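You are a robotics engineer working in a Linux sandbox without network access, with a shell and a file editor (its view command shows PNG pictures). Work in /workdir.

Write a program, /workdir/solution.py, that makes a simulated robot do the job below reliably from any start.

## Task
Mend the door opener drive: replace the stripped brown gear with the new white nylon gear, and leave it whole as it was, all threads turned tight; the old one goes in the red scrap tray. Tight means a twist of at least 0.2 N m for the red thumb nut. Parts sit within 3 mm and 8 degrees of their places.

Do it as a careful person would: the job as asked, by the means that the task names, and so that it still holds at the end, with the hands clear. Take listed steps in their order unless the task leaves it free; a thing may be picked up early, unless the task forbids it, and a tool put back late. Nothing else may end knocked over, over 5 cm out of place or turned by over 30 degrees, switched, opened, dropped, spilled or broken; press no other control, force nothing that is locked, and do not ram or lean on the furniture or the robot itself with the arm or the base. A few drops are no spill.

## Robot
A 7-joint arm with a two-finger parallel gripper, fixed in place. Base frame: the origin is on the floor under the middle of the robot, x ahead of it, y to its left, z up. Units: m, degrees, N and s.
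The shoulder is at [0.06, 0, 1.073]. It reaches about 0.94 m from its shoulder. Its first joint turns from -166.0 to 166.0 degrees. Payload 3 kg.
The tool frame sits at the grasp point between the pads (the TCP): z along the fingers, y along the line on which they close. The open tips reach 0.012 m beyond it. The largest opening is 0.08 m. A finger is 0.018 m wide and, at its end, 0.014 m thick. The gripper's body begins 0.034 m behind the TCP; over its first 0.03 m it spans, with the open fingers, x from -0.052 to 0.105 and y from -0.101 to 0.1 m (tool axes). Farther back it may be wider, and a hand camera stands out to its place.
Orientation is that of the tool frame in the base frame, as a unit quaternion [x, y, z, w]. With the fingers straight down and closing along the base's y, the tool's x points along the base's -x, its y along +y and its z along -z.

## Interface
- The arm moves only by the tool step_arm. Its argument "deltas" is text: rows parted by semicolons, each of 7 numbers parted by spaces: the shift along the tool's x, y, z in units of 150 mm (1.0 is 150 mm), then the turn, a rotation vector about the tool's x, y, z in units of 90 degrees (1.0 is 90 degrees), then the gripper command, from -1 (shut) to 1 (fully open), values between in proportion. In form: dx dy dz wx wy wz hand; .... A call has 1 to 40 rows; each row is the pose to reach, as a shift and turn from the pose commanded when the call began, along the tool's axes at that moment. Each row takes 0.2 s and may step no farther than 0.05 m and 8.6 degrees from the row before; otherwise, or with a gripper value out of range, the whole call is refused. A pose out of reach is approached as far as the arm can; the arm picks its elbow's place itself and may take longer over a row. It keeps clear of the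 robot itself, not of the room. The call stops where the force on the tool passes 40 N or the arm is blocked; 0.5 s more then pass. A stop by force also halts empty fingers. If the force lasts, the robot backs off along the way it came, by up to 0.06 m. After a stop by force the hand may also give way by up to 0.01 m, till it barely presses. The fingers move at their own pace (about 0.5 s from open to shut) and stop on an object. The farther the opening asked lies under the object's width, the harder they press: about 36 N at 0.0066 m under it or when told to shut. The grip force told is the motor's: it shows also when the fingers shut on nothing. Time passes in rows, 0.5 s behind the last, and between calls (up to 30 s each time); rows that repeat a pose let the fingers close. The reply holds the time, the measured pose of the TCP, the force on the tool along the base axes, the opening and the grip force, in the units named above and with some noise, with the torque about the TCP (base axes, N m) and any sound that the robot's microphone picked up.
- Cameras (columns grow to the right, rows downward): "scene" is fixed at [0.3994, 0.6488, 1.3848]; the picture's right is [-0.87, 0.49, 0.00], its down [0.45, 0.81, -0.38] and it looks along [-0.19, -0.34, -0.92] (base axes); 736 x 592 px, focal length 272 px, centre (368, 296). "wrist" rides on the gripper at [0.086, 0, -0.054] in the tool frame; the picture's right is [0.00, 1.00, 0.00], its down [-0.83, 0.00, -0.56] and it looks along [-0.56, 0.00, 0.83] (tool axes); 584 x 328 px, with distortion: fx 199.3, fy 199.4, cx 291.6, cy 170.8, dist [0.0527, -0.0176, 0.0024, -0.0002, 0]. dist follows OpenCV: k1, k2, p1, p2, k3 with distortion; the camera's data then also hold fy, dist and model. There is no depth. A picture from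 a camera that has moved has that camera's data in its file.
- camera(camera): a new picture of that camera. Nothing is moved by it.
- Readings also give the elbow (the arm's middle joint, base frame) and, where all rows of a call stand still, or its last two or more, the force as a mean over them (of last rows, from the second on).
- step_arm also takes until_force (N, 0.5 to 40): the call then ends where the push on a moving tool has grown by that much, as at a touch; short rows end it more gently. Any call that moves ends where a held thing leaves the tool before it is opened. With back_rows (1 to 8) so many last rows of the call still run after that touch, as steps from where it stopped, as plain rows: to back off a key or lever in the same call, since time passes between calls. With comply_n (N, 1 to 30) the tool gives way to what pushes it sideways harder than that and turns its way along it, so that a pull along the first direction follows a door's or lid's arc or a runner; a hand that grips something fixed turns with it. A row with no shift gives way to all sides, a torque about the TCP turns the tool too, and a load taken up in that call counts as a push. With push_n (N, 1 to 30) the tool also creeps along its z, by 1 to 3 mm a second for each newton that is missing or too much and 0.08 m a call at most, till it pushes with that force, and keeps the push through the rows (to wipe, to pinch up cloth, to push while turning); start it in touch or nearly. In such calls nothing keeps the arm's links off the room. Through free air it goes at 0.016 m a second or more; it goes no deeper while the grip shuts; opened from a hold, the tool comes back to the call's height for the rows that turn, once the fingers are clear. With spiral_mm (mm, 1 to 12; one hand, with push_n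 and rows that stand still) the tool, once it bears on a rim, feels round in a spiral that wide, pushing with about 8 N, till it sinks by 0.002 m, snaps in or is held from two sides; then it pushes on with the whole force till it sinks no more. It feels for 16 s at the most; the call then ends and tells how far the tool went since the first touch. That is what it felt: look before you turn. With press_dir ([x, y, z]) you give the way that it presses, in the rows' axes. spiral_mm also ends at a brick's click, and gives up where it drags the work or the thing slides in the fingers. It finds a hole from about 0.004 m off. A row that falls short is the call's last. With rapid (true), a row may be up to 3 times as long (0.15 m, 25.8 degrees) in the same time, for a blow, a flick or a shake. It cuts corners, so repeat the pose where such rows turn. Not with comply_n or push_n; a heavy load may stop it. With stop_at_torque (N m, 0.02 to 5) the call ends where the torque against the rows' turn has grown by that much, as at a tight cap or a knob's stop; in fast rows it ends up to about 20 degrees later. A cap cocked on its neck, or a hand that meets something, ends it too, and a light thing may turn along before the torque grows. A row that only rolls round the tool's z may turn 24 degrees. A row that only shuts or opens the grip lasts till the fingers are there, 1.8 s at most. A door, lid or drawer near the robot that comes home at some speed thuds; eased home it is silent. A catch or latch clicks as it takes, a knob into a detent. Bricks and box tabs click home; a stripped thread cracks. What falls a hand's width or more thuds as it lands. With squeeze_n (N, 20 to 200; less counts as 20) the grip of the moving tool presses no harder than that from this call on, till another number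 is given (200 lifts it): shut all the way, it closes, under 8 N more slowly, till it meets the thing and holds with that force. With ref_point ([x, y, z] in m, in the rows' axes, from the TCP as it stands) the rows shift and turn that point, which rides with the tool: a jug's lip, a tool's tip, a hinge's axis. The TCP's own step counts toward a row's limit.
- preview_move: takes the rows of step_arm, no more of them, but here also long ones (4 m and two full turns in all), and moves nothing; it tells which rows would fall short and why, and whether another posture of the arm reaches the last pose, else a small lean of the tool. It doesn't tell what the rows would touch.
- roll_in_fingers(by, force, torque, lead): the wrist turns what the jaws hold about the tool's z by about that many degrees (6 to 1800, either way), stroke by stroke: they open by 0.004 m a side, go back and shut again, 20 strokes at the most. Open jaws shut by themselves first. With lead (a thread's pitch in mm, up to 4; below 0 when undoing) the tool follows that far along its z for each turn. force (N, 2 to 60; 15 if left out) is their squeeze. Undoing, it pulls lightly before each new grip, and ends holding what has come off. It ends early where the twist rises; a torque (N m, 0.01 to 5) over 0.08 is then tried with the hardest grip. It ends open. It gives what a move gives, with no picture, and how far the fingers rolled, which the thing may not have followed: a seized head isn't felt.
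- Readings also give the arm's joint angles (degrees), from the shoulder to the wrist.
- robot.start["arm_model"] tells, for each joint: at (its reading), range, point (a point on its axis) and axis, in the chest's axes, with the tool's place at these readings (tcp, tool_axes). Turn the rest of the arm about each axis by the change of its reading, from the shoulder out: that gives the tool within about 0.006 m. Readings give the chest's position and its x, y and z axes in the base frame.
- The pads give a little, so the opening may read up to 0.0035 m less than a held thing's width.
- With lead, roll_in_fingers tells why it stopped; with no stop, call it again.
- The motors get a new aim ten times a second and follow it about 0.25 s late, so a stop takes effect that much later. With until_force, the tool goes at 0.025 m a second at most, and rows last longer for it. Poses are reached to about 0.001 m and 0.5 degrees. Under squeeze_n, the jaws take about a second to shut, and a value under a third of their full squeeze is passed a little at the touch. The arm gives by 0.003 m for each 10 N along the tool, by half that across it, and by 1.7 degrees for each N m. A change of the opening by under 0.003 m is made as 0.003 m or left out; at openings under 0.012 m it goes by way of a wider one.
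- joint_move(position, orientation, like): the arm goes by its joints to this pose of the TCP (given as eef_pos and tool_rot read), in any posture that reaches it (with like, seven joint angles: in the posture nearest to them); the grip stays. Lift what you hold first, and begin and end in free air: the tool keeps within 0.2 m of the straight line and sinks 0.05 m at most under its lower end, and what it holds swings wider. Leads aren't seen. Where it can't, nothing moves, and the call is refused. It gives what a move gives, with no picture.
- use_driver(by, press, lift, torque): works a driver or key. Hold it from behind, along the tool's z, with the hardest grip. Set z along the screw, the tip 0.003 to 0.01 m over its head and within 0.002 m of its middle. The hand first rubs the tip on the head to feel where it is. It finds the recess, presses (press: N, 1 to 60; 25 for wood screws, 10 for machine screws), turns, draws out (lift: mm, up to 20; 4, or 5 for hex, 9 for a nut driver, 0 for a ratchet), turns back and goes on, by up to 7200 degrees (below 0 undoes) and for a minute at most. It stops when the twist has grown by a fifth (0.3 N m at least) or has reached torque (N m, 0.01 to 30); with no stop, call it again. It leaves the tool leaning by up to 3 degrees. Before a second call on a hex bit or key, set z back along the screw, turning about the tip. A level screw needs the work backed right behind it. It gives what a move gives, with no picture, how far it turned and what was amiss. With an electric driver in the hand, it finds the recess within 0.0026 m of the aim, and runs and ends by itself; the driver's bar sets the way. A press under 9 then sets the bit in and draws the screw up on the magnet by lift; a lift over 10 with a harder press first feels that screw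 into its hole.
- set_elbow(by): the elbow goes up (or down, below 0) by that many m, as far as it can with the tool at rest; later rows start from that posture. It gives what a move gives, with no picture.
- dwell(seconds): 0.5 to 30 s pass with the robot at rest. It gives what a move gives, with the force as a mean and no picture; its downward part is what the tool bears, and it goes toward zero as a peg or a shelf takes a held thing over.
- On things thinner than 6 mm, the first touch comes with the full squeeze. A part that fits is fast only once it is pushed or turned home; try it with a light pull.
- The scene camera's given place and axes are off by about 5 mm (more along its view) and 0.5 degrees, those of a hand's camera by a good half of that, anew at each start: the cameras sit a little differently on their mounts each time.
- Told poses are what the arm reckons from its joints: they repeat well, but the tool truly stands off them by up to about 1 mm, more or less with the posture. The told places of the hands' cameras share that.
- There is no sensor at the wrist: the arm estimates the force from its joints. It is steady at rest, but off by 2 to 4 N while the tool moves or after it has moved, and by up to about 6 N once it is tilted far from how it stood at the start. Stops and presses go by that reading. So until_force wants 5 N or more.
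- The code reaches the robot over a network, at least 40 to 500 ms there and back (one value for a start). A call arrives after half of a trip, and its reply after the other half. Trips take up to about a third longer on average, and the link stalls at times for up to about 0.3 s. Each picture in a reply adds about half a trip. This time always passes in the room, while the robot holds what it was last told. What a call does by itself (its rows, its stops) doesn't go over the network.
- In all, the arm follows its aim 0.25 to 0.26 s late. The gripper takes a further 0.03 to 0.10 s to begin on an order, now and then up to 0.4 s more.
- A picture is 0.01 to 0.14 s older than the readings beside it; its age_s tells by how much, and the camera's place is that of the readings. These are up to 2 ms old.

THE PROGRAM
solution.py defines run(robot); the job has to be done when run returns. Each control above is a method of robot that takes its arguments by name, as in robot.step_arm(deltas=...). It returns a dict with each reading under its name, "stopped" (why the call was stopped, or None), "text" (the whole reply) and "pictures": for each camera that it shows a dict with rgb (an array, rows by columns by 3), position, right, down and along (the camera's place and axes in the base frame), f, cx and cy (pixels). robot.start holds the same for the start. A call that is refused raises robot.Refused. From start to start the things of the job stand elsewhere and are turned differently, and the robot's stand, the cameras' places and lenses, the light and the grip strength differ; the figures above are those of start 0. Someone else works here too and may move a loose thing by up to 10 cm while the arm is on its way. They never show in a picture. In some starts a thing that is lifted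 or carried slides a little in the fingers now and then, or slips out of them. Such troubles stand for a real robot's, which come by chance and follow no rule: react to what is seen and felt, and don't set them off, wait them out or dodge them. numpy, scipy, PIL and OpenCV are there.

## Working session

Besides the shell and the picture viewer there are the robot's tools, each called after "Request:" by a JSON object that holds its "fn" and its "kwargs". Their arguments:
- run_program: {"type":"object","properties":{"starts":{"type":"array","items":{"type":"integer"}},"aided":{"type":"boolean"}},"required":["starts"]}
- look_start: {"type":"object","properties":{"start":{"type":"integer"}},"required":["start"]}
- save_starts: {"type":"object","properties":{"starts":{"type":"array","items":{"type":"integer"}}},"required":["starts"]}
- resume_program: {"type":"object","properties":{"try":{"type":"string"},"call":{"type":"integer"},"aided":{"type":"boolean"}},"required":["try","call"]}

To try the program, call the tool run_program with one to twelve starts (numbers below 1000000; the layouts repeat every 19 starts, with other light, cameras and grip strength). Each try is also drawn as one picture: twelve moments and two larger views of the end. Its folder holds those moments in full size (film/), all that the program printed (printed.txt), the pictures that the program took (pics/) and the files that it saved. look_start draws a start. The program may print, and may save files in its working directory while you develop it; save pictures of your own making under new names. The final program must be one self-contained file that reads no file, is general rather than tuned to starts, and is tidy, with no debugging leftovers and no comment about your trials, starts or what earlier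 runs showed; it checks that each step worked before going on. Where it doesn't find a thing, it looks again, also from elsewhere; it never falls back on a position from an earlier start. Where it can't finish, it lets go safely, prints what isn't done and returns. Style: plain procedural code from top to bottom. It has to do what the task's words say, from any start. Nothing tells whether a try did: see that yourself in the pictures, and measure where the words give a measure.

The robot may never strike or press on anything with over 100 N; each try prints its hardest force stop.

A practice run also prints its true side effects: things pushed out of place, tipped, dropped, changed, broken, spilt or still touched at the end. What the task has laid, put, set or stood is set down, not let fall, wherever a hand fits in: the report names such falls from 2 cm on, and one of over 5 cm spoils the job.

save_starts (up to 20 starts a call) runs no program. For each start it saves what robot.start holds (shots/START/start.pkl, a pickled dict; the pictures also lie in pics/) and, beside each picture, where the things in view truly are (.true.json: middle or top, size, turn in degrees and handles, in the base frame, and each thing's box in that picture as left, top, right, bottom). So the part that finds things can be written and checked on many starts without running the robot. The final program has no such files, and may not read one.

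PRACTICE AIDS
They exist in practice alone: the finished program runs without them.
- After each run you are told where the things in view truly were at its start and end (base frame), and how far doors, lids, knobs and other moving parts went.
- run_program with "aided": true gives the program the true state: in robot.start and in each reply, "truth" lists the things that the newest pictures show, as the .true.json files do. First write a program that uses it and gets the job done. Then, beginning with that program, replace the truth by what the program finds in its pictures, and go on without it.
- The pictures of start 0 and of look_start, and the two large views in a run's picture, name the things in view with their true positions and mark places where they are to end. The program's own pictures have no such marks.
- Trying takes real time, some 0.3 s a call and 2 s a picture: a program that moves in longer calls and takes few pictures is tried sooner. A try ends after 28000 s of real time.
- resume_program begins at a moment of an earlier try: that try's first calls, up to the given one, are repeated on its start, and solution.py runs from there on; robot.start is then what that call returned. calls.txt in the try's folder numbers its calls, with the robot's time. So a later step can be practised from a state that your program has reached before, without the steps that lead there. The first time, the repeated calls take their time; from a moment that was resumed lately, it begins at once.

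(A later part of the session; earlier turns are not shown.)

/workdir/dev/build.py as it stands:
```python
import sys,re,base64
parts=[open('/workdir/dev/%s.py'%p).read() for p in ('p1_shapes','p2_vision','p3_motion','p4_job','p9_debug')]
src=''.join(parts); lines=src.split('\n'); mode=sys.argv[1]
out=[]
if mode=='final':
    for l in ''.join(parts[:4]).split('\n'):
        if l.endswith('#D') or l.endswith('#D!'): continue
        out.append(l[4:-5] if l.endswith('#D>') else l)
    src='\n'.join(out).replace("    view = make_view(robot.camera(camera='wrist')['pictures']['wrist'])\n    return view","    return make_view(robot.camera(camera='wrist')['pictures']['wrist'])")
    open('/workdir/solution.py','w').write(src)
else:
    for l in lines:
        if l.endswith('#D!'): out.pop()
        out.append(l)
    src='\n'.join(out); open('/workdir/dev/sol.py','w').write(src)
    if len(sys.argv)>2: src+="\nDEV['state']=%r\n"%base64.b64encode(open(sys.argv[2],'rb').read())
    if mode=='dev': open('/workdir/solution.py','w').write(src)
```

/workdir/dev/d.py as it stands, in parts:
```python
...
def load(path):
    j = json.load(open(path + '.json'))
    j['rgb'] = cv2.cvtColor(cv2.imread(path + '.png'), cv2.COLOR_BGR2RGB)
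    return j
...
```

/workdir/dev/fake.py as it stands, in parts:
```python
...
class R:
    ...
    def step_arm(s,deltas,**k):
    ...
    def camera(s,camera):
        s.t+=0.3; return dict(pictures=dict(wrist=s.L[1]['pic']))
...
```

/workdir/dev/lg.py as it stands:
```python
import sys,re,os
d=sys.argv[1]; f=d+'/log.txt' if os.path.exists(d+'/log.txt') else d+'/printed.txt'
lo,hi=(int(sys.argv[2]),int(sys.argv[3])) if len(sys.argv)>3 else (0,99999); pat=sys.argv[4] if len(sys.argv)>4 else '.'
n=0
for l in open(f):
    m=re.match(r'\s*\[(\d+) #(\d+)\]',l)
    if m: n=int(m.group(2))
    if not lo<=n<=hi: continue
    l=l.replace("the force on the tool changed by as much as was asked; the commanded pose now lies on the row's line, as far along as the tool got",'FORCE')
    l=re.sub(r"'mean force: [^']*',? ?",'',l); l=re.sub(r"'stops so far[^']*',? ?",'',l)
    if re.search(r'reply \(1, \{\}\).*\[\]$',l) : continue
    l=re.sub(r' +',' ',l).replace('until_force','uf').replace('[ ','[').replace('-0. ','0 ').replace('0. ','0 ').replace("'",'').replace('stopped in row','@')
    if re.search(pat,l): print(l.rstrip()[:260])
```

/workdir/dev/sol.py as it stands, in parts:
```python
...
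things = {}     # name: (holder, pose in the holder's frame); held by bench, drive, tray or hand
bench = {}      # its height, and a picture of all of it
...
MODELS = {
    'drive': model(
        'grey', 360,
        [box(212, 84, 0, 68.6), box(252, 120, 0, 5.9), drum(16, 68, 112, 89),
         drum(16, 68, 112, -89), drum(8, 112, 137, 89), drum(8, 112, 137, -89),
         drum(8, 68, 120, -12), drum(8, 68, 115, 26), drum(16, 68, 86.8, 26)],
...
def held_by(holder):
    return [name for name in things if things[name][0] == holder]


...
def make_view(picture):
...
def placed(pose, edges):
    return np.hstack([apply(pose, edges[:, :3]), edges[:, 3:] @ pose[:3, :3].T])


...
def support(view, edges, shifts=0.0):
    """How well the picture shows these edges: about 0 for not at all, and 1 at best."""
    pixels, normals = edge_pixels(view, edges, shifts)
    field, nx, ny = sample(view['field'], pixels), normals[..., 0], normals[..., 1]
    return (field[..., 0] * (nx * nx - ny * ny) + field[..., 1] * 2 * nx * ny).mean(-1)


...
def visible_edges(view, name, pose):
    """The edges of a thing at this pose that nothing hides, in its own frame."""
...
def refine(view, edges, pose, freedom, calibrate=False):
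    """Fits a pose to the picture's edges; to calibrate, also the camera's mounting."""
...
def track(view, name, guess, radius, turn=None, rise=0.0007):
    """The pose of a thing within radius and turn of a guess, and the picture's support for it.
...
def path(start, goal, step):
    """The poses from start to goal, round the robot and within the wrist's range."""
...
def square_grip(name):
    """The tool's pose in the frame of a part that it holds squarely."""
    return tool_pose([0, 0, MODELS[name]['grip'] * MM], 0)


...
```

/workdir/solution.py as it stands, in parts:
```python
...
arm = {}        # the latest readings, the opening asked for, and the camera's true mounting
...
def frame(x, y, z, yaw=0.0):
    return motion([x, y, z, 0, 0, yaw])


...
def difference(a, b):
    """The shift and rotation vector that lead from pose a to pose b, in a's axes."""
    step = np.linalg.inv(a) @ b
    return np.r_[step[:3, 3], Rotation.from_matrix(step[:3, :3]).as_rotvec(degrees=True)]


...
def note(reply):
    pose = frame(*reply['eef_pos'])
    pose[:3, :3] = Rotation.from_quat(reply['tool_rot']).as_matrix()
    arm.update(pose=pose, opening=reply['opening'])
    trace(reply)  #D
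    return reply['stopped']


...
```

```bash
cd /workdir; grep -E "#(16[7-9]|1[78][0-9]|19[0-3])\]" runs/013_start2/printed.txt | cut -c1-170; sed -n 165,192p runs/013_start2/calls.txt | cut -c1-150; python3 dev/lg.py runs/013_start1 0 520 'STEP|Try|in hand|slide|set down|held|heard|mount|bridge|shifted' | cut -c1-150
```

```text
  [566 #167]    reply (13, {'until_force': 8}) z 865.3 F [0.8, -0.2, 2.0] T [0.24, 0.28, 0.06] open 35.8 []
  [567 #168]    reply (1, {}) z 865.3 F [0.4, -0.3, 1.8] T [0.19, 0.23, -0.04] open 17.3 ['mean force: [0.54, -0.21, 1.87]']
  [607 #191]    reply (3, {}) z 827.9 F [1.0, 0.8, 1.3] T [-0.11, 0.26, 0.12] open 0.0 ['stopped in row 3: the held thing left the tool; the commanded pose is now the mea
  [608 #192]    reply (1, {}) z 827.9 F [1.0, 0.9, 0.6] T [-0.2, 0.22, 0.03] open 34.0 ['mean force: [0.96, 0.88, 0.66]']
165 562.7 s step_arm
166 565.9 s step_arm
167 567.0 s step_arm
168 569.4 s step_arm
169 572.6 s step_arm
170 576.2 s step_arm
171 577.2 s step_arm
172 578.3 s step_arm
173 579.3 s step_arm
174 582.6 s step_arm
175 583.8 s step_arm
176 584.9 s step_arm
177 585.9 s step_arm
178 587.0 s step_arm
179 590.2 s step_arm
180 591.7 s step_arm
181 592.8 s step_arm
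182 593.8 s step_arm
183 594.9 s step_arm
184 598.1 s step_arm
185 599.4 s step_arm
186 600.5 s step_arm
187 601.5 s step_arm
188 602.6 s step_arm
189 605.8 s step_arm
190 607.0 s step_arm
191 608.0 s step_arm
192 611.3 s step_arm
 [13 #14] mount [-0.17 4.23 0.9 0.11 0.08 0.02] bench 738.85
 [31 #26] STEP (sprocket, bench) left 14
 [49 #40] reply (6, {}) z 909.5 F [-1.0, 0.1, -1.7] T [-0.04, -0.12, -0.1] open 23.1 [heard: pop]
 [63 #47] set down sprocket True high by -0.33
 [70 #55] STEP (motor-side nut, bench) left 13
 [260 #78] reply None z 889.5 F [-1.7, -0.1, -1.2] T [0.11, -0.17, -0.07] open 27.4 [fingers rolled: -400.0, strokes: 3, stopped: it has come off its 
 [280 #86] set down motor-side nut True high by -1.05
 [286 #92] STEP (output-side nut, bench) left 12
 [475 #111] reply None z 891.4 F [-1.5, -0.5, -0.2] T [-0.01, -0.18, -0.1] open 26.7 [fingers rolled: -380.0, strokes: 3, stopped: it has come off its
 [491 #118] set down output-side nut True high by 0.65
 [499 #126] STEP (bridge, bench) left 11
 [507 #133] inspect bridge drive [0.03 0.01 0.64 0 0 0.03] edges 0.85
 [507 #133] truth bridge [0 -0.5 -0.5 0.4] tilt 0 edges 0.85
 [532 #148] set down bridge True high by 0.54
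 [540 #156] inspect bridge bench [0.04 0.14 0.4 0 0 0.03] edges 0.94
 [540 #156] truth bridge [0.7 -0.1 -0.7 0.4] tilt 0 edges 0.94
 [540 #156] STEP (output gear, bench) left 10
 [572 #175] set down output gear True high by 0.56
 [578 #182] STEP (collar, bench) left 9
 [612 #203] set down collar True high by -0.18
 [620 #211] STEP (brown gear, tray) left 8
 [659 #237] set down brown gear True high by 0.57
 [666 #244] STEP (white gear, drive) left 7
 [700 #270] in hand white gear [-2.59 -0.02 0 0 0 0.48] edges 0.57
The white gear has shifted in the fingers; taking it anew.
 [714 #277] set down white gear True high by -0.57
 [741 #299] in hand white gear [-3.18 -0.03 -0.02 0 0 0.32] edges 0.60
The white gear has shifted in the fingers; taking it anew.
 [755 #305] set down white gear True high by -0.29
 [778 #324] in hand white gear [-1.17 -0.01 0 0 0 0.14] edges 0.51
 [789 #329] slide on white gear high by 0.05 off [-0.35 1.53]
 [794 #334] STEP (collar, drive) left 6
 [822 #354] in hand collar [-2.14 -0.01 -0.01 0 0 0 ] edges 0.70
The collar has shifted in the fingers; taking it anew.
 [836 #360] set down collar True high by 0.00
 [863 #382] in hand collar [-1.99 0 0.01 0 0 0 ] edges 0.74
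The collar has shifted in the fingers; taking it anew.
 [878 #388] set down collar True high by -0.02
 [901 #407] in hand collar [-1.09 0.11 0 0 0 0 ] edges 0.71
 [909 #412] slide on collar high by 0.65 off [0.26 0.18]
 [916 #419] STEP (output gear, drive) left 5
 [940 #436] in hand output gear [-0.54 0.07 0 0 0 0.21] edges 0.55
 [947 #441] slide on output gear high by 16.35 off [-0.49 0.72]
 [954 #443] slide on output gear high by 0.55 off [-0.49 0.62]
 [960 #450] STEP (bridge, drive) left 4
 [967 #456] inspect bridge bench [-0.12 -0.28 0.1 0 0 0.01] edges 0.93
 [967 #456] truth bridge [0.4 -0.3 -0.6 0.4] tilt 0 edges 0.93
 [983 #468] in hand bridge [-1.33 0.04 0 0 0 -0.37] edges 0.86
 [990 #473] slide on bridge high by 24.04 off [-0.31 0.56]
 [998 #474] reply (5, {push_n: 8, spiral_mm: 3}) z 885.0 F [1.2, -0.6, -2.8] T [-0.11, 0.07, 0.0] open 35.8 [the tool went since the first touch: [-0.
 [999 #475] slide on bridge high by 20.74 off [-1.11 0.26]
 [1014 #476] reply (5, {push_n: 8, spiral_mm: 3}) z 876.7 F [-2.0, -0.9, 3.4] T [-0.06, -0.05, 0.1] open 35.8 [the tool went since the first touch: [-
 [1015 #477] slide on bridge high by 12.44 off [-1.11 0.66]
 [1028 #478] reply (5, {push_n: 8, spiral_mm: 3}) z 870.6 F [-0.1, 0.5, -1.7] T [0.02, -0.31, 0.39] open 36.3 [the tool went since the first touch: [-
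 [1029 #479] slide on bridge high by 6.44 off [-1.41 1.06]
Trying again: the bridge does not go down to its seat.
 [1063 #488] set down bridge True high by 2.04
 [1071 #496] inspect bridge bench [2.21 -0.17 0.28 0 0 0.62] edges 0.93
 [1071 #496] truth bridge [0.8 -0.4 -0.9 0.1] tilt 0 edges 0.93
 [1090 #511] in hand bridge [-0.62 0.08 0.01 0 0 -0.16] edges 0.86
 [1095 #514] slide on bridge high by 22.85 off [-0.66 0.1 ]
 [1105 #515] reply (5, {push_n: 8, spiral_mm: 3}) z 882.0 F [-0.1, 0.9, -1.2] T [-0.23, -0.19, -0.16] open 35.8 [the tool went since the first touch: 
 [1107 #516] slide on bridge high by 17.85 off [-0.96 -0.2 ]
 [1111 #517] reply (5, {push_n: 8, spiral_mm: 3}) z 881.4 F [0.4, 1.5, -2.2] T [-0.26, -0.33, -0.29] open 35.8 [the tool went since the first touch: [
 [1112 #518] slide on bridge high by 17.25 off [-1.06 -0.3 ]
 [1120 #519] reply (5, {push_n: 8, spiral_mm: 3}) z 878.0 F [-0.5, 0.3, -0.3] T [-0.12, 0.13, -0.13] open 35.8 [the tool went since the first touch: [
 [1122 #520] slide on bridge high by 13.85 off [-0.76 -0.1 ]
```

```bash
cd /workdir; python3 dev/lg.py runs/013_start1 455 800 'Try|in hand|slide|drive moved|passes|40 N|blocked|shifted|Could' | cut -c1-120; grep -n "stopped" runs/013_start1/printed.txt | grep -v "changed by\|sank\|come off" | cut -c1-400; python3 dev/lg.py runs/013_start1 250 410 'reply|truth' | cut -c1-120; ls runs/013_start1
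```

```text
 [983 #468] in hand bridge [-1.33 0.04 0 0 0 -0.37] edges 0.86
 [983 #468] drive moved [0 0 0 0 0 0.] edges 0.00
 [990 #473] slide on bridge high by 24.04 off [-0.31 0.56]
 [999 #475] slide on bridge high by 20.74 off [-1.11 0.26]
 [1015 #477] slide on bridge high by 12.44 off [-1.11 0.66]
 [1029 #479] slide on bridge high by 6.44 off [-1.41 1.06]
Trying again: the bridge does not go down to its seat.
 [1090 #511] in hand bridge [-0.62 0.08 0.01 0 0 -0.16] edges 0.86
 [1090 #511] drive moved [0 0 0 0 0 0.] edges 0.00
 [1095 #514] slide on bridge high by 22.85 off [-0.66 0.1 ]
 [1107 #516] slide on bridge high by 17.85 off [-0.96 -0.2 ]
 [1112 #518] slide on bridge high by 17.25 off [-1.06 -0.3 ]
 [1122 #520] slide on bridge high by 13.85 off [-0.76 -0.1 ]
Trying again: the bridge does not go down to its seat.
 [1176 #551] in hand bridge [-0.86 0 0 0 0 -0.09] edges 0.87
 [1176 #551] drive moved [0 0 0 0 0 0.] edges 0.00
 [1183 #556] slide on bridge high by 23.35 off [-0.49 0.01]
 [1197 #558] slide on bridge high by 17.75 off [-1.39 -0.19]
 [1213 #560] slide on bridge high by 11.15 off [-1.19 0.11]
 [1224 #562] slide on bridge high by 8.15 off [-1.09 -0.79]
Trying again: the bridge does not go down to its seat.
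 [1276 #593] in hand bridge [-1.16 0.05 0 0 0 -0.04] edges 0.86
 [1276 #593] drive moved [0 0 0 0 0 0.] edges 0.00
 [1283 #598] slide on bridge high by 24.64 off [-0.47 0.45]
 [1295 #600] slide on bridge high by 18.04 off [-1.17 -0.35]
 [1303 #602] slide on bridge high by 15.34 off [-0.77 0.35]
 [1316 #604] slide on bridge high by 10.24 off [-1.07 -0.15]
Trying again: the bridge does not go down to its seat.
 [1367 #636] in hand bridge [-0.27 0.03 0 0 0 -0.05] edges 0.85
 [1367 #636] drive moved [0 0 0 0 0 0.] edges 0.00
 [1374 #641] slide on bridge high by 23.55 off [-0.44 0.42]
 [1385 #643] slide on bridge high by 18.45 off [-0.94 -0.58]
 [1396 #645] slide on bridge high by 15.45 off [-0.64 -0.88]
 [1408 #647] slide on bridge high by 9.65 off [-0.84 -0.18]
Trying again: the bridge does not go down to its seat.
 [1460 #678] in hand bridge [-0.96 0.05 0 0 0 -0.08] edges 0.87
 [1460 #678] drive moved [0 0 0 0 0 0.] edges 0.00
 [1466 #683] slide on bridge high by 22.75 off [-0.93 0.41]
 [1475 #685] slide on bridge high by 19.15 off [-1.23 0.21]
 [1491 #687] slide on bridge high by 11.25 off [-1.33 0.21]
 [1510 #689] slide on bridge high by 1.95 off [-1.43 0.31]
Trying again: the bridge does not go down to its seat.
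 [1571 #721] in hand bridge [-0.12 0.04 0 0 0 -0.29] edges 0.85
 [1571 #721] drive moved [0 0 0 0 0 0.] edges 0.00
 [1578 #726] slide on bridge high by 21.15 off [0.37 0.52]
 [1588 #728] slide on bridge high by 11.75 off [-1.23 -0.78]
 [1606 #730] slide on bridge high by 8.15 off [-1.23 -0.58]
 [1625 #732] slide on bridge high by 3.15 off [0.47 -2.88]
Trying again: the bridge does not go down to its seat.
 [1682 #764] in hand bridge [-0.95 0.03 0 0 0 0.04] edges 0.86
 [1682 #764] drive moved [0 0 0 0 0 0.] edges 0.00
 [1688 #769] slide on bridge high by 25.55 off [-0.04 -0.21]
 [1693 #771] slide on bridge high by 13.65 off [-2.34 0.19]
 [1702 #773] slide on bridge high by 11.55 off [-2.44 -0.41]
 [1720 #775] slide on bridge high by 5.55 off [-2.24 -1.01]
Trying again: the bridge does not go down to its seat.
66:  [532 #148]    reply (30, {'until_force': 6}) z 752.7 F [-0.4, -0.8, 0.2] T [-0.01, -0.06, 0.05] open 35.8 ['stops so far: 1, the hardest at 40 N', 'stopped in row 28: the force on the tool passed its limit at 40 N (the readings are from after the stop); the commanded pose is now the measured one']
 [677 #251] reply (10, {}) z 875.9 F [-1.0, 1.2, 2.3] T [-0.07, -0.03, 0.02] open 43.5 []
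 [678 #252] reply (2, {}) z 836.8 F [0.1, 0.0, 0.2] T [0.04, 0.0, -0.05] open 43.5 []
 [679 #253] reply (2, {}) z 837.1 F [0.7, -0.3, 0.4] T [0.11, 0.05, -0.04] open 43.5 []
 [680 #254] reply (2, {}) z 836.6 F [1.0, 0.1, -0.4] T [-0.1, 0.07, 0.02] open 43.5 []
 [680 #255] truth white gear [0.5 0.2 -1.6 0.3] tilt 0 edges 0.63
 [681 #256] reply (2, {}) z 836.5 F [1.0, 0.0, -0.4] T [-0.1, 0.06, 0.02] open 43.5 []
 [682 #257] reply (2, {}) z 800.5 F [-0.9, -0.7, 1.1] T [0.05, -0.15, 0.02] open 43.5 []
 [683 #258] reply (2, {}) z 800.3 F [-0.8, 0.0, 0.7] T [-0.01, -0.05, 0.02] open 43.5 []
 [684 #259] reply (2, {}) z 801.5 F [0.0, 0.1, -0.4] T [-0.06, 0.07, 0.1] open 43.5 []
 [685 #260] reply (2, {}) z 800.3 F [-1.0, 0.4, 0.8] T [-0.08, -0.03, 0.02] open 43.5 []
 [688 #261] reply (10, {uf: 8}) z 766.1 F [0.4, -0.8, 1.1] T [0.09, 0.13, -0.06] open 43.5 []
 [691 #263] reply (5, {}) z 780.9 F [-1.4, -0.1, 1.3] T [0.0, -0.16, 0.03] open 27.6 []
 [693 #264] reply (5, {}) z 921.7 F [-1.8, 0.1, 0.5] T [-0.07, -0.18, -0.06] open 27.6 []
 [696 #265] reply (11, {}) z 919.6 F [1.1, -0.9, 2.7] T [0.17, 0.14, 0.01] open 27.6 []
 [697 #266] reply (2, {}) z 898.5 F [-0.4, 0.3, 1.9] T [-0.13, -0.08, -0.04] open 27.6 []
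 [698 #267] reply (2, {}) z 898.3 F [-0.6, -0.5, 2.1] T [-0.06, -0.16, 0.05] open 27.6 []
 [699 #268] reply (2, {}) z 897.4 F [0.0, -0.1, 1.4] T [-0.01, -0.01, -0.01] open 27.6 []
 [700 #269] reply (2, {}) z 898.2 F [0.4, 0.0, 0.9] T [-0.02, 0.06, 0.05] open 27.6 []
 [701 #271] reply (2, {}) z 926.5 F [-1.3, -1.3, 1.6] T [0.16, -0.21, 0.05] open 27.6 []
 [704 #272] reply (9, {}) z 925.8 F [-2.4, -0.2, -0.3] T [-0.01, -0.25, -0.05] open 27.6 []
 [705 #273] reply (4, {}) z 816.6 F [0.2, -0.4, -0.1] T [0.01, 0.09, -0.04] open 27.6 []
 [706 #274] reply (2, {}) z 816.6 F [0.2, -0.4, 0.0] T [0.0, 0.1, -0.04] open 27.6 []
 [707 #275] reply (2, {}) z 816.3 F [-0.2, -1.0, 0.5] T [0.16, 0.06, -0.09] open 27.6 []
 [708 #276] reply (2, {}) z 817.0 F [0.1, 0.1, 0.3] T [0.05, 0.03, -0.01] open 27.6 []
 [714 #277] reply (30, {uf: 6}) z 766.0 F [0.2, -1.9, 2.3] T [0.19, 0.0, 0.05] open 27.6 ["@ 29: FORCE"]
 [717 #279] reply (4, {}) z 806.2 F [-1.1, 0.8, 0.6] T [-0.15, -0.08, -0.09] open 43.5 []
 [719 #280] reply (6, {}) z 836.6 F [-0.7, 0.8, 0.6] T [-0.09, -0.02, -0.01] open 43.5 []
 [720 #281] reply (2, {}) z 836.9 F [-0.9, 0.5, 0.7] T [-0.06, -0.11, -0.03] open 43.5 []
 [721 #282] reply (2, {}) z 836.9 F [-1.3, 0.4, 0.1] T [-0.02, -0.12, -0.1] open 43.5 []
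 [722 #283] reply (2, {}) z 836.9 F [-1.4, 0.3, 0.2] T [-0.02, -0.13, -0.1] open 43.5 []
 [722 #284] truth white gear [0.5 0.5 -1.5 -0.5] tilt 0 edges 0.62
 [723 #285] reply (2, {}) z 837.0 F [-1.2, 0.5, 0.6] T [-0.09, -0.11, 0.0] open 43.5 []
 [724 #286] reply (2, {}) z 800.1 F [-0.1, -0.2, 2.4] T [0.0, 0.06, -0.02] open 43.5 []
 [725 #287] reply (2, {}) z 801.5 F [-0.3, 0.5, 1.7] T [0.01, 0.02, -0.14] open 43.5 []
 [726 #288] reply (2, {}) z 800.4 F [-0.7, 1.1, 1.6] T [-0.16, 0.01, -0.06] open 43.5 []
 [727 #289] reply (2, {}) z 801.4 F [-0.8, 0.3, 1.8] T [0.04, -0.02, 0.0] open 43.5 []
 [730 #290] reply (10, {uf: 8}) z 765.9 F [-1.2, 0.7, 3.0] T [-0.04, -0.08, 0.07] open 43.5 []
 [733 #292] reply (5, {}) z 780.9 F [-2.2, 0.6, 1.1] T [-0.08, -0.33, 0.0] open 27.6 []
 [735 #293] reply (5, {}) z 921.3 F [1.2, -1.4, -1.3] T [0.24, 0.22, -0.03] open 27.6 []
 [737 #294] reply (8, {}) z 920.7 F [-0.4, -0.7, -0.2] T [-0.05, -0.13, 0.03] open 27.6 []
 [738 #295] reply (2, {}) z 898.0 F [-2.3, 0.1, 3.0] T [0.14, -0.14, 0.03] open 27.6 []
 [739 #296] reply (2, {}) z 898.4 F [-1.0, 0.3, 2.4] T [0.06, -0.05, 0.05] open 27.6 []
 [740 #297] reply (2, {}) z 898.3 F [-1.1, 0.6, 2.1] T [-0.07, -0.14, 0.04] open 27.6 []
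 [741 #298] reply (2, {}) z 897.9 F [-0.1, -1.3, 1.4] T [0.14, -0.01, -0.01] open 27.6 []
 [743 #300] reply (2, {}) z 925.7 F [0.1, 0.7, -0.5] T [-0.04, 0.09, -0.04] open 27.6 []
 [745 #301] reply (9, {}) z 925.3 F [0.2, 0.7, 1.8] T [-0.05, 0.0, 0.13] open 27.6 []
 [746 #302] reply (4, {}) z 816.2 F [-0.7, -1.4, 1.7] T [0.16, -0.05, 0.03] open 27.6 []
 [748 #303] reply (2, {}) z 816.5 F [-0.7, -1.4, 1.8] T [0.16, -0.05, 0.03] open 27.6 []
 [748 #304] reply (2, {}) z 816.3 F [1.0, -2.2, 0.6] T [0.16, 0.08, 0.11] open 27.6 []
 [755 #305] reply (30, {uf: 6}) z 766.0 F [-0.3, 1.2, 2.6] T [-0.11, -0.1, 0.01] open 27.6 ["@ 29: FORCE"]
 [757 #307] reply (4, {}) z 805.5 F [1.4, 2.0, -0.6] T [-0.24, 0.17, 0.1] open 43.5 []
 [759 #308] reply (6, {}) z 837.5 F [-1.6, -1.8, -0.3] T [0.22, -0.11, 0.02] open 43.5 []
 [760 #309] reply (2, {}) z 836.6 F [-2.0, -0.2, 0.3] T [-0.02, -0.21, 0.01] open 43.5 []
 [761 #310] reply (2, {}) z 836.8 F [-1.9, -0.6, -0.4] T [0.1, -0.17, 0.1] open 43.5 []
 [762 #311] reply (2, {}) z 836.8 F [-1.5, -0.9, -0.6] T [0.1, -0.18, 0.09] open 43.5 []
 [762 #312] truth white gear [0.4 0.5 -1.6 -0.4] tilt 0 edges 0.61
 [764 #313] reply (2, {}) z 836.6 F [-1.2, 0.1, -1.3] T [-0.02, -0.08, 0.0] open 43.5 []
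 [765 #314] reply (2, {}) z 800.7 F [-1.3, -0.1, 2.6] T [0.02, -0.07, 0.01] open 43.5 []
 [768 #315] reply (10, {uf: 8}) z 766.4 F [-0.1, 0.9, 3.2] T [-0.14, -0.12, 0.08] open 43.5 []
 [770 #317] reply (5, {}) z 781.8 F [-0.7, 0.0, 1.1] T [-0.04, -0.07, -0.04] open 27.6 []
 [772 #318] reply (5, {}) z 922.1 F [-0.4, 0.6, 0.8] T [-0.01, -0.15, 0.01] open 27.6 []
 [774 #319] reply (8, {}) z 921.2 F [-1.0, 0.8, 0.1] T [-0.07, -0.04, -0.01] open 27.6 []
 [775 #320] reply (2, {}) z 897.9 F [0.0, 0.9, 1.5] T [-0.08, 0.0, 0.13] open 27.6 []
 [776 #321] reply (2, {}) z 897.9 F [-0.4, 0.9, 1.9] T [-0.12, -0.06, 0.07] open 27.6 []
 [777 #322] reply (2, {}) z 898.2 F [-0.3, 1.0, -0.5] T [-0.08, -0.11, 0.01] open 27.6 []
 [778 #323] reply (2, {}) z 897.5 F [0.0, 1.1, 0.0] T [-0.04, 0.07, 0.03] open 27.6 []
 [780 #325] reply (2, {}) z 893.2 F [-0.7, 0.6, 0.9] T [-0.04, -0.03, 0.0] open 27.6 []
 [781 #326] reply (2, {}) z 892.8 F [-1.0, 1.2, 0.3] T [-0.1, -0.02, 0.01] open 27.6 []
 [782 #327] reply (2, {}) z 892.8 F [-1.0, 0.1, -0.2] T [-0.04, -0.07, 0.05] open 27.6 []
 [783 #328] reply (2, {}) z 892.7 F [0.8, 0.8, -1.0] T [0.04, 0.15, -0.09] open 27.6 []
 [789 #329] reply (30, {uf: 8}) z 838.9 F [-0.8, -0.7, 3.3] T [-0.01, -0.01, -0.04] open 27.6 ["@ 30: FORCE"]
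 [792 #331] reply (4, {}) z 878.3 F [0.4, 0.3, 1.9] T [-0.01, -0.03, 0.01] open 43.5 []
 [793 #332] reply (2, {}) z 909.6 F [-1.8, 0.0, 1.5] T [-0.1, -0.25, 0.04] open 43.5 []
 [794 #333] reply (2, {}) z 908.8 F [-1.2, 1.1, 2.1] T [-0.06, -0.17, -0.1] open 43.5 []
 [794 #334] truth white gear [0.6 -0.2 -1.6 0.3] tilt 0 edges 0.59
 [799 #336] reply (17, {}) z 821.8 F [-0.7, 0.3, 2.2] T [-0.07, -0.06, 0.02] open 33.6 []
 [800 #337] reply (2, {}) z 822.9 F [-0.6, -0.2, 0.7] T [-0.06, -0.02, 0.01] open 33.6 []
 [801 #338] reply (2, {}) z 821.8 F [-0.2, -0.3, 2.1] T [0.01, -0.02, 0.07] open 33.6 []
 [802 #339] reply (2, {}) z 822.9 F [-1.2, -0.3, 1.5] T [-0.02, -0.17, -0.08] open 33.6 []
 [802 #340] truth collar [-0.5 -0.1 -1.1 0 ] tilt 0 edges 0.76
 [804 #341] reply (2, {}) z 822.7 F [-1.8, 0.9, 0.8] T [-0.09, -0.18, 0.03] open 33.6 []
 [805 #342] reply (2, {}) z 784.0 F [0.0, -1.6, 2.0] T [0.17, -0.01, -0.06] open 33.6 []
 [806 #343] reply (2, {}) z 783.2 F [-0.3, -2.1, 1.9] T [0.22, -0.03, 0.07] open 33.6 []
 [807 #344] reply (2, {}) z 784.2 F [-1.5, -1.0, 1.2] T [0.04, -0.18, 0.03] open 33.6 []
 [808 #345] reply (2, {}) z 783.1 F [-1.3, -0.4, 1.8] T [-0.04, -0.11, 0.02] open 33.6 []
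 [810 #346] reply (9, {uf: 8}) z 752.9 F [1.5, 0.4, 3.4] T [-0.08, 0.01, 0.15] open 33.5 []
 [813 #348] reply (5, {}) z 767.1 F [1.2, -0.2, -1.4] T [-0.02, 0.07, -0.08] open 16.8 []
 [814 #349] reply (4, {}) z 867.8 F [0.1, -0.3, -0.1] T [-0.02, 0.05, -0.02] open 16.8 []
 [818 #350] reply (17, {}) z 888.4 F [-0.9, 1.6, 1.4] T [-0.09, -0.16, 0.03] open 16.8 []
 [819 #351] reply (2, {}) z 888.6 F [-0.2, 0.6, 0.9] T [-0.16, -0.03, -0.01] open 16.8 []
 [820 #352] reply (2, {}) z 888.6 F [-1.0, -1.0, 0.8] T [0.03, -0.06, 0.08] open 16.8 []
 [822 #353] reply (2, {}) z 888.5 F [-2.1, -0.7, 1.3] T [0.0, -0.22, 0.0] open 16.8 []
 [826 #355] reply (17, {}) z 872.9 F [0.6, 0.4, 2.5] T [-0.09, -0.06, 0.06] open 16.8 []
 [827 #356] reply (3, {}) z 802.8 F [-1.7, -0.4, -0.3] T [0.02, -0.16, -0.03] open 16.8 []
 [828 #357] reply (2, {}) z 802.8 F [-0.7, -0.8, -0.2] T [0.03, -0.03, 0.05] open 16.8 []
 [829 #358] reply (2, {}) z 803.8 F [-0.9, 0.2, 1.3] T [-0.07, 0.01, 0.02] open 16.8 []
 [830 #359] reply (2, {}) z 802.6 F [-0.4, -0.1, 3.1] T [0.08, -0.07, -0.01] open 16.8 []
 [836 #360] reply (29, {uf: 6}) z 752.9 F [0.8, -2.1, 2.3] T [0.17, 0.05, 0.02] open 16.8 ["@ 27: FORCE"]
 [839 #362] reply (4, {}) z 792.3 F [-0.1, 0.1, -1.1] T [-0.08, -0.09, 0.03] open 33.7 []
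 [840 #363] reply (2, {}) z 802.9 F [-1.6, -2.0, -0.2] T [0.17, -0.21, -0.03] open 33.7 []
 [841 #364] reply (2, {}) z 822.1 F [-0.4, -1.1, -0.1] T [0.12, -0.04, -0.06] open 33.7 []
 [842 #365] reply (2, {}) z 822.8 F [-1.4, -2.0, -0.4] T [0.19, -0.2, -0.08] open 33.7 []
 [843 #366] reply (2, {}) z 821.7 F [-1.1, -1.1, 1.1] T [0.09, -0.09, 0.07] open 33.7 []
 [844 #367] reply (2, {}) z 823.1 F [-2.1, -1.3, 1.8] T [0.13, -0.2, 0.02] open 33.7 []
 [844 #368] truth collar [-0.1 0.4 -1.2 0 ] tilt 0 edges 0.74
 [845 #369] reply (2, {}) z 823.0 F [-1.1, -2.0, 1.5] T [0.13, -0.1, -0.03] open 33.7 []
 [846 #370] reply (2, {}) z 783.3 F [-0.2, 0.6, 0.7] T [-0.14, -0.03, 0.07] open 33.7 []
 [847 #371] reply (2, {}) z 783.3 F [-0.7, 0.8, 0.4] T [-0.1, 0.01, 0.0] open 33.7 []
 [848 #372] reply (2, {}) z 783.7 F [-0.1, -0.1, 0.2] T [-0.03, -0.04, 0.05] open 33.7 []
 [849 #373] reply (2, {}) z 783.3 F [-0.7, 0.9, 2.0] T [-0.17, -0.06, 0.01] open 33.7 []
 [852 #374] reply (9, {uf: 8}) z 752.7 F [0.0, 0.3, 2.3] T [-0.05, 0.06, -0.09] open 33.7 []
 [854 #376] reply (5, {}) z 767.2 F [-1.6, 0.2, -0.4] T [-0.08, -0.2, 0.02] open 16.7 []
 [856 #377] reply (4, {}) z 867.8 F [0.5, 1.0, -0.4] T [-0.17, 0.1, 0.06] open 16.8 []
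 [860 #378] reply (17, {}) z 889.3 F [-1.7, -0.9, 0.7] T [0.07, -0.18, -0.01] open 16.8 []
 [861 #379] reply (2, {}) z 888.6 F [-0.3, -0.7, 2.2] T [-0.01, -0.05, 0.03] open 16.8 []
 [862 #380] reply (2, {}) z 888.6 F [-0.3, -0.2, 2.4] T [-0.08, -0.07, 0.07] open 16.8 []
 [863 #381] reply (2, {}) z 888.4 F [-0.4, -1.0, 2.2] T [0.0, -0.13, 0.08] open 16.8 []
 [867 #383] reply (17, {}) z 863.0 F [-0.6, -0.4, 0.9] T [0.1, 0.06, -0.04] open 16.8 []
 [868 #384] reply (3, {}) z 803.4 F [-0.6, 0.2, -0.2] T [0.0, 0.05, 0.0] open 16.8 []
 [869 #385] reply (2, {}) z 802.0 F [-0.2, -0.4, 0.1] T [0.05, 0.05, -0.02] open 16.8 []
 [870 #386] reply (2, {}) z 802.4 F [-1.3, -1.2, 0.5] T [0.12, -0.13, -0.02] open 16.8 []
 [872 #387] reply (2, {}) z 803.4 F [-1.2, -1.1, -0.9] T [0.1, -0.09, -0.05] open 16.8 []
 [878 #388] reply (30, {uf: 6}) z 752.7 F [-1.4, -1.7, 1.5] T [-0.06, -0.2, 0.08] open 16.8 ["@ 28: FORCE"]
 [880 #390] reply (4, {}) z 792.1 F [-1.0, -0.3, 0.3] T [-0.04, -0.17, -0.07] open 33.7 []
 [881 #391] reply (2, {}) z 802.3 F [0.9, 0.3, -0.8] T [0.05, 0.08, 0.04] open 33.7 []
 [882 #392] reply (2, {}) z 822.9 F [0.3, 0.5, -0.2] T [-0.1, -0.04, 0.02] open 33.7 []
 [883 #393] reply (2, {}) z 822.5 F [1.0, -0.2, 0.5] T [0.07, 0.14, -0.01] open 33.7 []
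 [884 #394] reply (2, {}) z 822.5 F [0.4, 0.2, -0.3] T [-0.01, 0.06, -0.05] open 33.7 []
 [885 #395] reply (2, {}) z 822.4 F [0.2, -0.3, 0.9] T [-0.02, -0.01, 0.0] open 33.7 []
 [885 #396] truth collar [0.3 0.2 -1.2 0 ] tilt 0 edges 0.73
 [887 #397] reply (2, {}) z 822.5 F [0.7, 0.0, 0.5] T [-0.06, -0.04, -0.03] open 33.7 []
 [888 #398] reply (2, {}) z 782.9 F [-0.2, 0.0, 0.5] T [0.04, -0.07, -0.04] open 33.7 []
 [889 #399] reply (2, {}) z 783.1 F [-0.3, -0.1, 0.5] T [0.05, -0.08, -0.03] open 33.7 []
 [890 #400] reply (2, {}) z 784.1 F [-0.2, 0.3, 0.2] T [0.02, -0.02, -0.06] open 33.7 []
 [891 #401] reply (2, {}) z 783.2 F [0.5, 0.4, 0.7] T [0.0, 0.11, -0.1] open 33.7 []
 [893 #402] reply (9, {uf: 8}) z 753.0 F [1.8, -0.2, 3.1] T [-0.04, 0.28, 0.06] open 33.7 []
 [896 #404] reply (5, {}) z 768.0 F [-0.4, 0.1, 0.1] T [-0.02, -0.07, 0.05] open 16.7 []
 [897 #405] reply (4, {}) z 867.9 F [-1.9, 0.2, -1.1] T [-0.08, -0.15, 0.05] open 16.7 []
 [901 #406] reply (17, {}) z 888.5 F [-1.3, -0.4, 0.8] T [-0.01, -0.13, -0.01] open 16.7 []
 [903 #408] reply (2, {}) z 878.5 F [-0.2, -1.1, 2.1] T [0.03, 0.0, -0.01] open 16.7 []
 [904 #409] reply (2, {}) z 878.6 F [-0.9, -1.2, 1.0] T [0.13, -0.07, -0.01] open 16.7 []
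 [905 #410] reply (2, {}) z 878.7 F [-0.8, -0.9, 0.0] T [0.12, -0.08, -0.01] open 16.7 []
calls.txt
film
film.png
pics
pics.pkl
printed.txt
solution.py
state10.pkl
state11.pkl
state12.pkl
state13.pkl
state14.pkl
state4.pkl
state5.pkl
state6.pkl
state7.pkl
state8.pkl
state9.pkl
```

View /workdir/runs/013_start2/film.png

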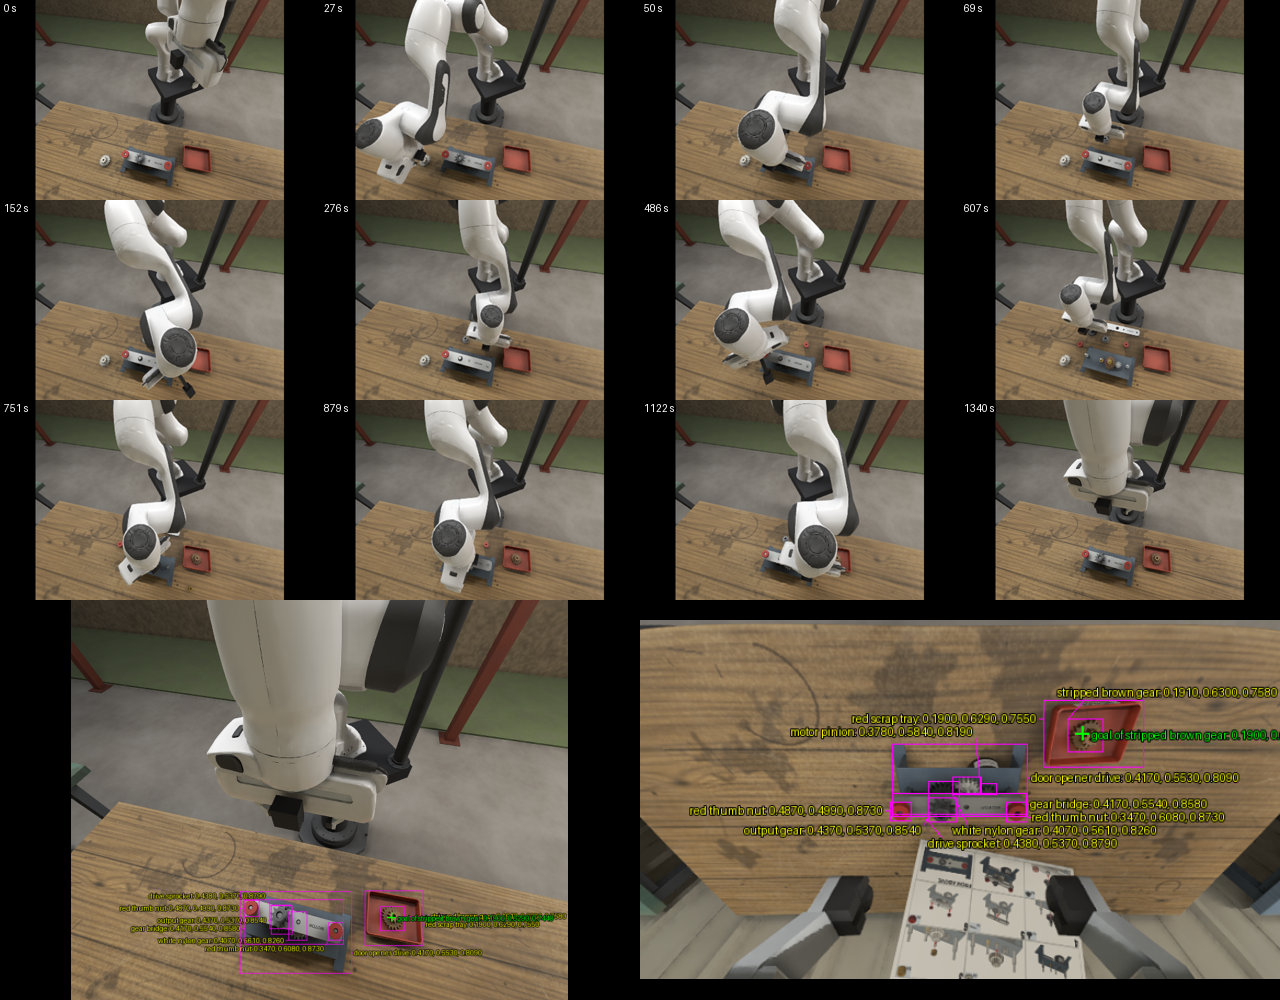

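```bash
cd /workdir; cat > dev/exp.py <<'E'
import sys,subprocess
subprocess.run(['python3','/workdir/dev/build.py','dev']+sys.argv[2:])
open('/workdir/solution.py','a').write('\n'+open(sys.argv[1]).read())
E
cat > /tmp/e1.py <<'E'
def run(robot):
    s=robot.start; print({k:s[k] for k in ('eef_pos','tool_rot','opening','grasp_force')})
    r=robot.camera(camera='wrist'); print([(t['name'],t['centre'],t['tilt']) for t in r['truth'] if 'output' in t['name']])
    arm.update(jaws=0.0); note(s)
    def row(d,n,hold):
        return '; '.join(['%f %f %f 0 0 0 -1'%tuple(np.array(d)/0.15*(k+1)/n) for k in range(n)]+['%f %f %f 0 0 0 -1'%tuple(np.array(d)/0.15)]*hold)
    aim=arm['pose'].copy()
    for d,n in (([0,0,-0.08],2),([0.0,0.05,0],2),([0,0,0.04],1),([0,-0.05,0],2),([0.04,0,0],1),([-0.04,0,0],4),([0,0,0.03],10)):
        aim=aim@frame(*d); out=[]
        r=robot.step_arm(deltas=row(d,n,1)); note(r); out.append(difference(aim,arm['pose'])[:3]*1000)
        for k in range(3):
            r=robot.step_arm(deltas=row([0,0,0],1,0)); note(r); out.append(difference(aim,arm['pose'])[:3]*1000)
        print(d,*[o.round(1) for o in out],difference(aim,arm['pose'])[3:].round(2),r['opening'])
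def debug(*a): pass
E
python3 dev/exp.py /tmp/e1.py
```

```text
(no output)
```

Request:
{"fn": "resume_program", "kwargs": {"try": "013_start2", "call": 168, "aided": true}}

```text
start 2: the program ran to its end; ended at 598 s after 29 calls; force stops 0; side effects: opener output is still touched; picture: runs/014_start2/film.png
truly, at the start (base frame, m): white nylon gear middle [0.61, 0.45, 0.754], turned -168.0 degrees; output gear middle [0.438, 0.538, 0.854], turned -38.0 degrees; gear bridge middle [0.417, 0.554, 0.858], turned -38.0 degrees; red thumb nut middle [0.347, 0.608, 0.873], turned -38.0 degrees; red thumb nut middle [0.488, 0.499, 0.873], turned -38.0 degrees; drive sprocket middle [0.438, 0.538, 0.879], turned -38.0 degrees; stripped brown gear middle [0.408, 0.561, 0.826], turned -38.0 degrees; scrap tray top [0.19, 0.629, 0.744], turned -35.0 degrees; motor pinion middle [0.378, 0.584, 0.819], turned to 0.0 degrees (shut 0.0, open 360.0); door opener drive middle [0.417, 0.554, 0.809], turned -38.0 degrees; red scrap tray middle [0.19, 0.629, 0.755], turned -35.0 degrees
truly, at the end (base frame, m): white nylon gear middle [0.61, 0.45, 0.754], turned -168.0 degrees; output gear middle [0.438, 0.538, 0.881], turned -37.0 degrees; gear bridge middle [0.283, 0.418, 0.746], turned -38.0 degrees; thrust collar middle [0.408, 0.561, 0.846], turned -38.0 degrees; red thumb nut middle [0.298, 0.509, 0.749], turned -120.0 degrees; drive sprocket middle [0.388, 0.433, 0.749], turned -29.0 degrees; stripped brown gear middle [0.408, 0.561, 0.826], turned -38.0 degrees; scrap tray top [0.19, 0.629, 0.744], turned -35.0 degrees; motor pinion middle [0.378, 0.584, 0.819], turned to 0.0 degrees (shut 0.0, open 360.0); door opener drive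 middle [0.417, 0.554, 0.809], turned -38.0 degrees; red scrap tray middle [0.19, 0.629, 0.755], turned -35.0 degrees; leaflet middle [0.55, 0.862, 0.873], turned -52.0 degrees
truly, parts that move: motor pinion turns from 0 (shut) to 360 (open) degrees: 0 at the start, 0 to 0 on the way, 0 at the end
{'eef_pos': [0.4378, 0.5372, 0.9003], 'tool_rot': [0.946, -0.325, -0.003, 0.0], 'opening': 0.0108, 'grasp_force': 38.8}
[('output gear', [0.437, 0.538, 0.871], 1)]
[0, 0, -0.08] [ 0.1 -0.1 -0. ] [ 0.1 -0.1  0.2] [ 0.1 -0.1  0.3] [ 0.1 -0.1  0.2] [ 0.22 -0.07 -0.11] 0.0108
[0.0, 0.05, 0] [0.6 0.2 0.6] [ 0.6 -0.1  0.6] [ 0.6 -0.1  0.6] [ 0.6 -0.1  0.6] [ 0.22 -0.07 -0.11] 0.0108
[0, 0, 0.04] [-0.3  0.3  0.6] [-0.3  0.2  0.5] [-0.3  0.3  0.5] [-0.3  0.2  0.5] [ 0.22 -0.07 -0.11] 0.0108
[0, -0.05, 0] [ 0.3 -0.5  0.1] [ 0.3 -0.4 -0. ] [ 0.3 -0.4  0.1] [ 0.3 -0.4  0.1] [ 0.22 -0.07 -0.11] 0.0108
[0.04, 0, 0] [ 0.1 -0.8  0.4] [-0.8 -0.9  0.2] [-0.7 -0.9  0.2] [-0.8 -0.9  0.2] [ 0.22 -0.07 -0.11] 0.0108
[-0.04, 0, 0] [ 0.1 -0.3 -0. ] [ 0.2 -0.4  0.1] [ 0.2 -0.4  0.1] [ 0.1 -0.4  0.1] [ 0.22 -0.07 -0.11] 0.0108
[0, 0, 0.03] [-0.1 -0.4  0.2] [-0.1 -0.5  0.2] [-0.1 -0.5  0.2] [-0.1 -0.5  0.2] [ 0.22 -0.07 -0.11] 0.0108
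```

```bash
cd /workdir; cat > dev/t4.py <<'E'
import sys,time; sys.path.insert(0,'/workdir/dev')
from d import *; import sol as S
from sol import *
K=np.array([1000]*3+[1]*3)
def setup(p):
    things.clear(); things.update(p['things']); arm.update(p['arm']); bench['height']=p['height']; return make_view(p['pic'])
if __name__=='__main__':
  for d in sys.argv[1:]:
    for p in pickle.load(open(f'/workdir/runs/{d}/pics.pkl','rb')):
        v=setup(p)
        for n in held_by('hand'):
            sq=v['tool']@np.linalg.inv(square_grip(n)); dr=v['tool']@things[n][1]
            a,sa=track(v,n,dr,0.004,min(MODELS[n]['pitch']/2,6),0.0)
            e=visible_edges(v,n,a); b=refine(v,e,a,[.003,.003,.003,0,0,3*(MODELS[n]['pitch']>0)]); c=refine(v,e,b,[.003,.003,.003,1,3,3*(MODELS[n]['pitch']>0)])
            f=lambda q:(difference(sq,q)*K)
            print(p['call'],n[:8].ljust(8),'dead',f(dr)[[0,1,2,5]].round(1),'zfix',f(a)[[0,1,5]].round(1),'%.2f'%sa,'zfree',f(b)[[0,2]].round(1),'tilt',f(c)[[0,2,3,4]].round(1),'%.2f'%support(v,placed(c,e)))
E
python3 dev/build.py lib; python3 dev/t4.py 013_start2 013_start1 | tr -s ' '
```

```text
253 brown ge dead [ 0. 0.3 -0.3 0.2] zfix [-0.5 0.2 -0.2] 0.52 zfree [-0.9 -0.6] tilt [-0.7 -0.6 -0. -0.3] 0.53
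288 white ge dead [-0.6 0.4 -0.7 0.4] zfix [-0.1 0.1 0.1] 0.55 zfree [-0.5 -1. ] tilt [-0.7 -1. -0.1 0.4] 0.54
323 collar dead [-0.1 0.4 -0. -0. ] zfix [-1. 0.1 -0. ] 0.71 zfree [-0.7 0.2] tilt [-0.6 0.4 0. 1. ] 0.68
356 output g dead [ 0.9 -0. 0.2 -0.2] zfix [ 0.6 0. -0.4] 0.50 zfree [0.8 0.4] tilt [ 0.7 0.2 -0.2 -0.4] 0.50
387 bridge dead [-0.8 -0.4 -0.4 0.3] zfix [-0.3 0.1 0.3] 0.79 zfree [-0.7 -0.7] tilt [-0.8 -0.7 -0.1 0.2] 0.82
424 output-s dead [ 0.4 1. -0.2 -0. ] zfix [ 0.1 0.1 -0. ] 0.79 zfree [0.8 0.2] tilt [ 0.8 0.2 -0.1 0.2] 0.78
465 motor-si dead [ 0.1 0.3 0.2 -0. ] zfix [ 0.7 0.2 -0. ] 0.78 zfree [1.4 0.6] tilt [1.1 0.5 0.2 0.1] 0.78
504 sprocket dead [ 0.2 -0.5 0.2 0.1] zfix [-0.4 0. -2. ] 0.47 zfree [0.9 0.9] tilt [ 0.9 1.2 -0.4 1.4] 0.46
236 brown ge dead [-0.5 -0.3 0.5 -0.2] zfix [-2. 0.1 -0.5] 0.52 zfree [-2.4 0.2] tilt [-2.3 0.2 0.1 0. ] 0.52
270 white ge dead [-0.2 -0.2 0.3 0.1] zfix [-2.3 0.1 0.2] 0.58 zfree [-1.5 0.9] tilt [-1.3 0.9 0.3 -0. ] 0.58
299 white ge dead [-0.3 0.2 0.6 0. ] zfix [-2.4 0.1 0.1] 0.62 zfree [-1.8 1. ] tilt [-1.7 1.1 0.3 -0. ] 0.62
324 white ge dead [ 0.4 -0.8 -0.4 0. ] zfix [-1.6 -0. 0.2] 0.51 zfree [-1.2 -0. ] tilt [-1.3 -0. -0. 0.1] 0.51
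354 collar dead [-0.3 0.2 -0.5 -0. ] zfix [-2.8 -0. -0. ] 0.71 zfree [-2.5 -0.4] tilt [-2.5 -0.6 -0.1 -1.3] 0.71
382 collar dead [-0.7 0.1 -0.4 -0. ] zfix [-2.5 0. -0. ] 0.74 zfree [-2.3 -0.2] tilt [-2.3 -0.3 0.1 -0.5] 0.74
407 collar dead [ 0.2 -0.4 -0.7 0. ] zfix [-2. 0. 0.] 0.72 zfree [-1.6 -0.4] tilt [-1.3 -0.2 -0.3 0. ] 0.72
436 output g dead [ 0.1 0.4 -0.6 0.1] zfix [-1.2 0.1 0.1] 0.51 zfree [-0.1 0.5] tilt [-0. 0.4 0.2 -0.2] 0.55
468 bridge dead [-0.4 -0. 0.3 -0.5] zfix [-1.1 0. -0.4] 0.87 zfree [-1.4 0.1] tilt [-1.4 0.1 -0.1 0.4] 0.87
511 bridge dead [-0.3 0.2 -0.6 -0. ] zfix [-1. 0. -0.1] 0.87 zfree [-1. -0.2] tilt [-1. -0.1 -0.2 -0.1] 0.87
551 bridge dead [ 0.2 0.5 -0.1 -0. ] zfix [-0.9 -0. -0.1] 0.87 zfree [-0.9 0. ] tilt [-0.9 -0. -0.1 -0. ] 0.87
593 bridge dead [-0.6 0.2 -0.4 0. ] zfix [-1.4 -0. -0. ] 0.87 zfree [-1.3 -0.1] tilt [-1.3 -0. -0.3 0.4] 0.88
636 bridge dead [-0.1 -0.1 -0.8 0.1] zfix [-0.9 0.1 -0. ] 0.85 zfree [-0.8 -0.2] tilt [-0.8 -0.2 -0. 0.3] 0.87
678 bridge dead [-0.1 0.8 -0.3 -0.1] zfix [-1. 0.1 -0.1] 0.86 zfree [-1. 0.1] tilt [-1. 0.2 -0.2 0.2] 0.87
721 bridge dead [-0. 0.2 -1. -0.1] zfix [-0.9 -0. -0.2] 0.86 zfree [-0.8 -0.5] tilt [-0.9 -0.4 -0.1 0.1] 0.88
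764 bridge dead [ 0. -0.3 -0.4 0.1] zfix [-1. 0.1 0.1] 0.86 zfree [-1. -0.1] tilt [-1. -0.1 0.3 0.1] 0.87
```

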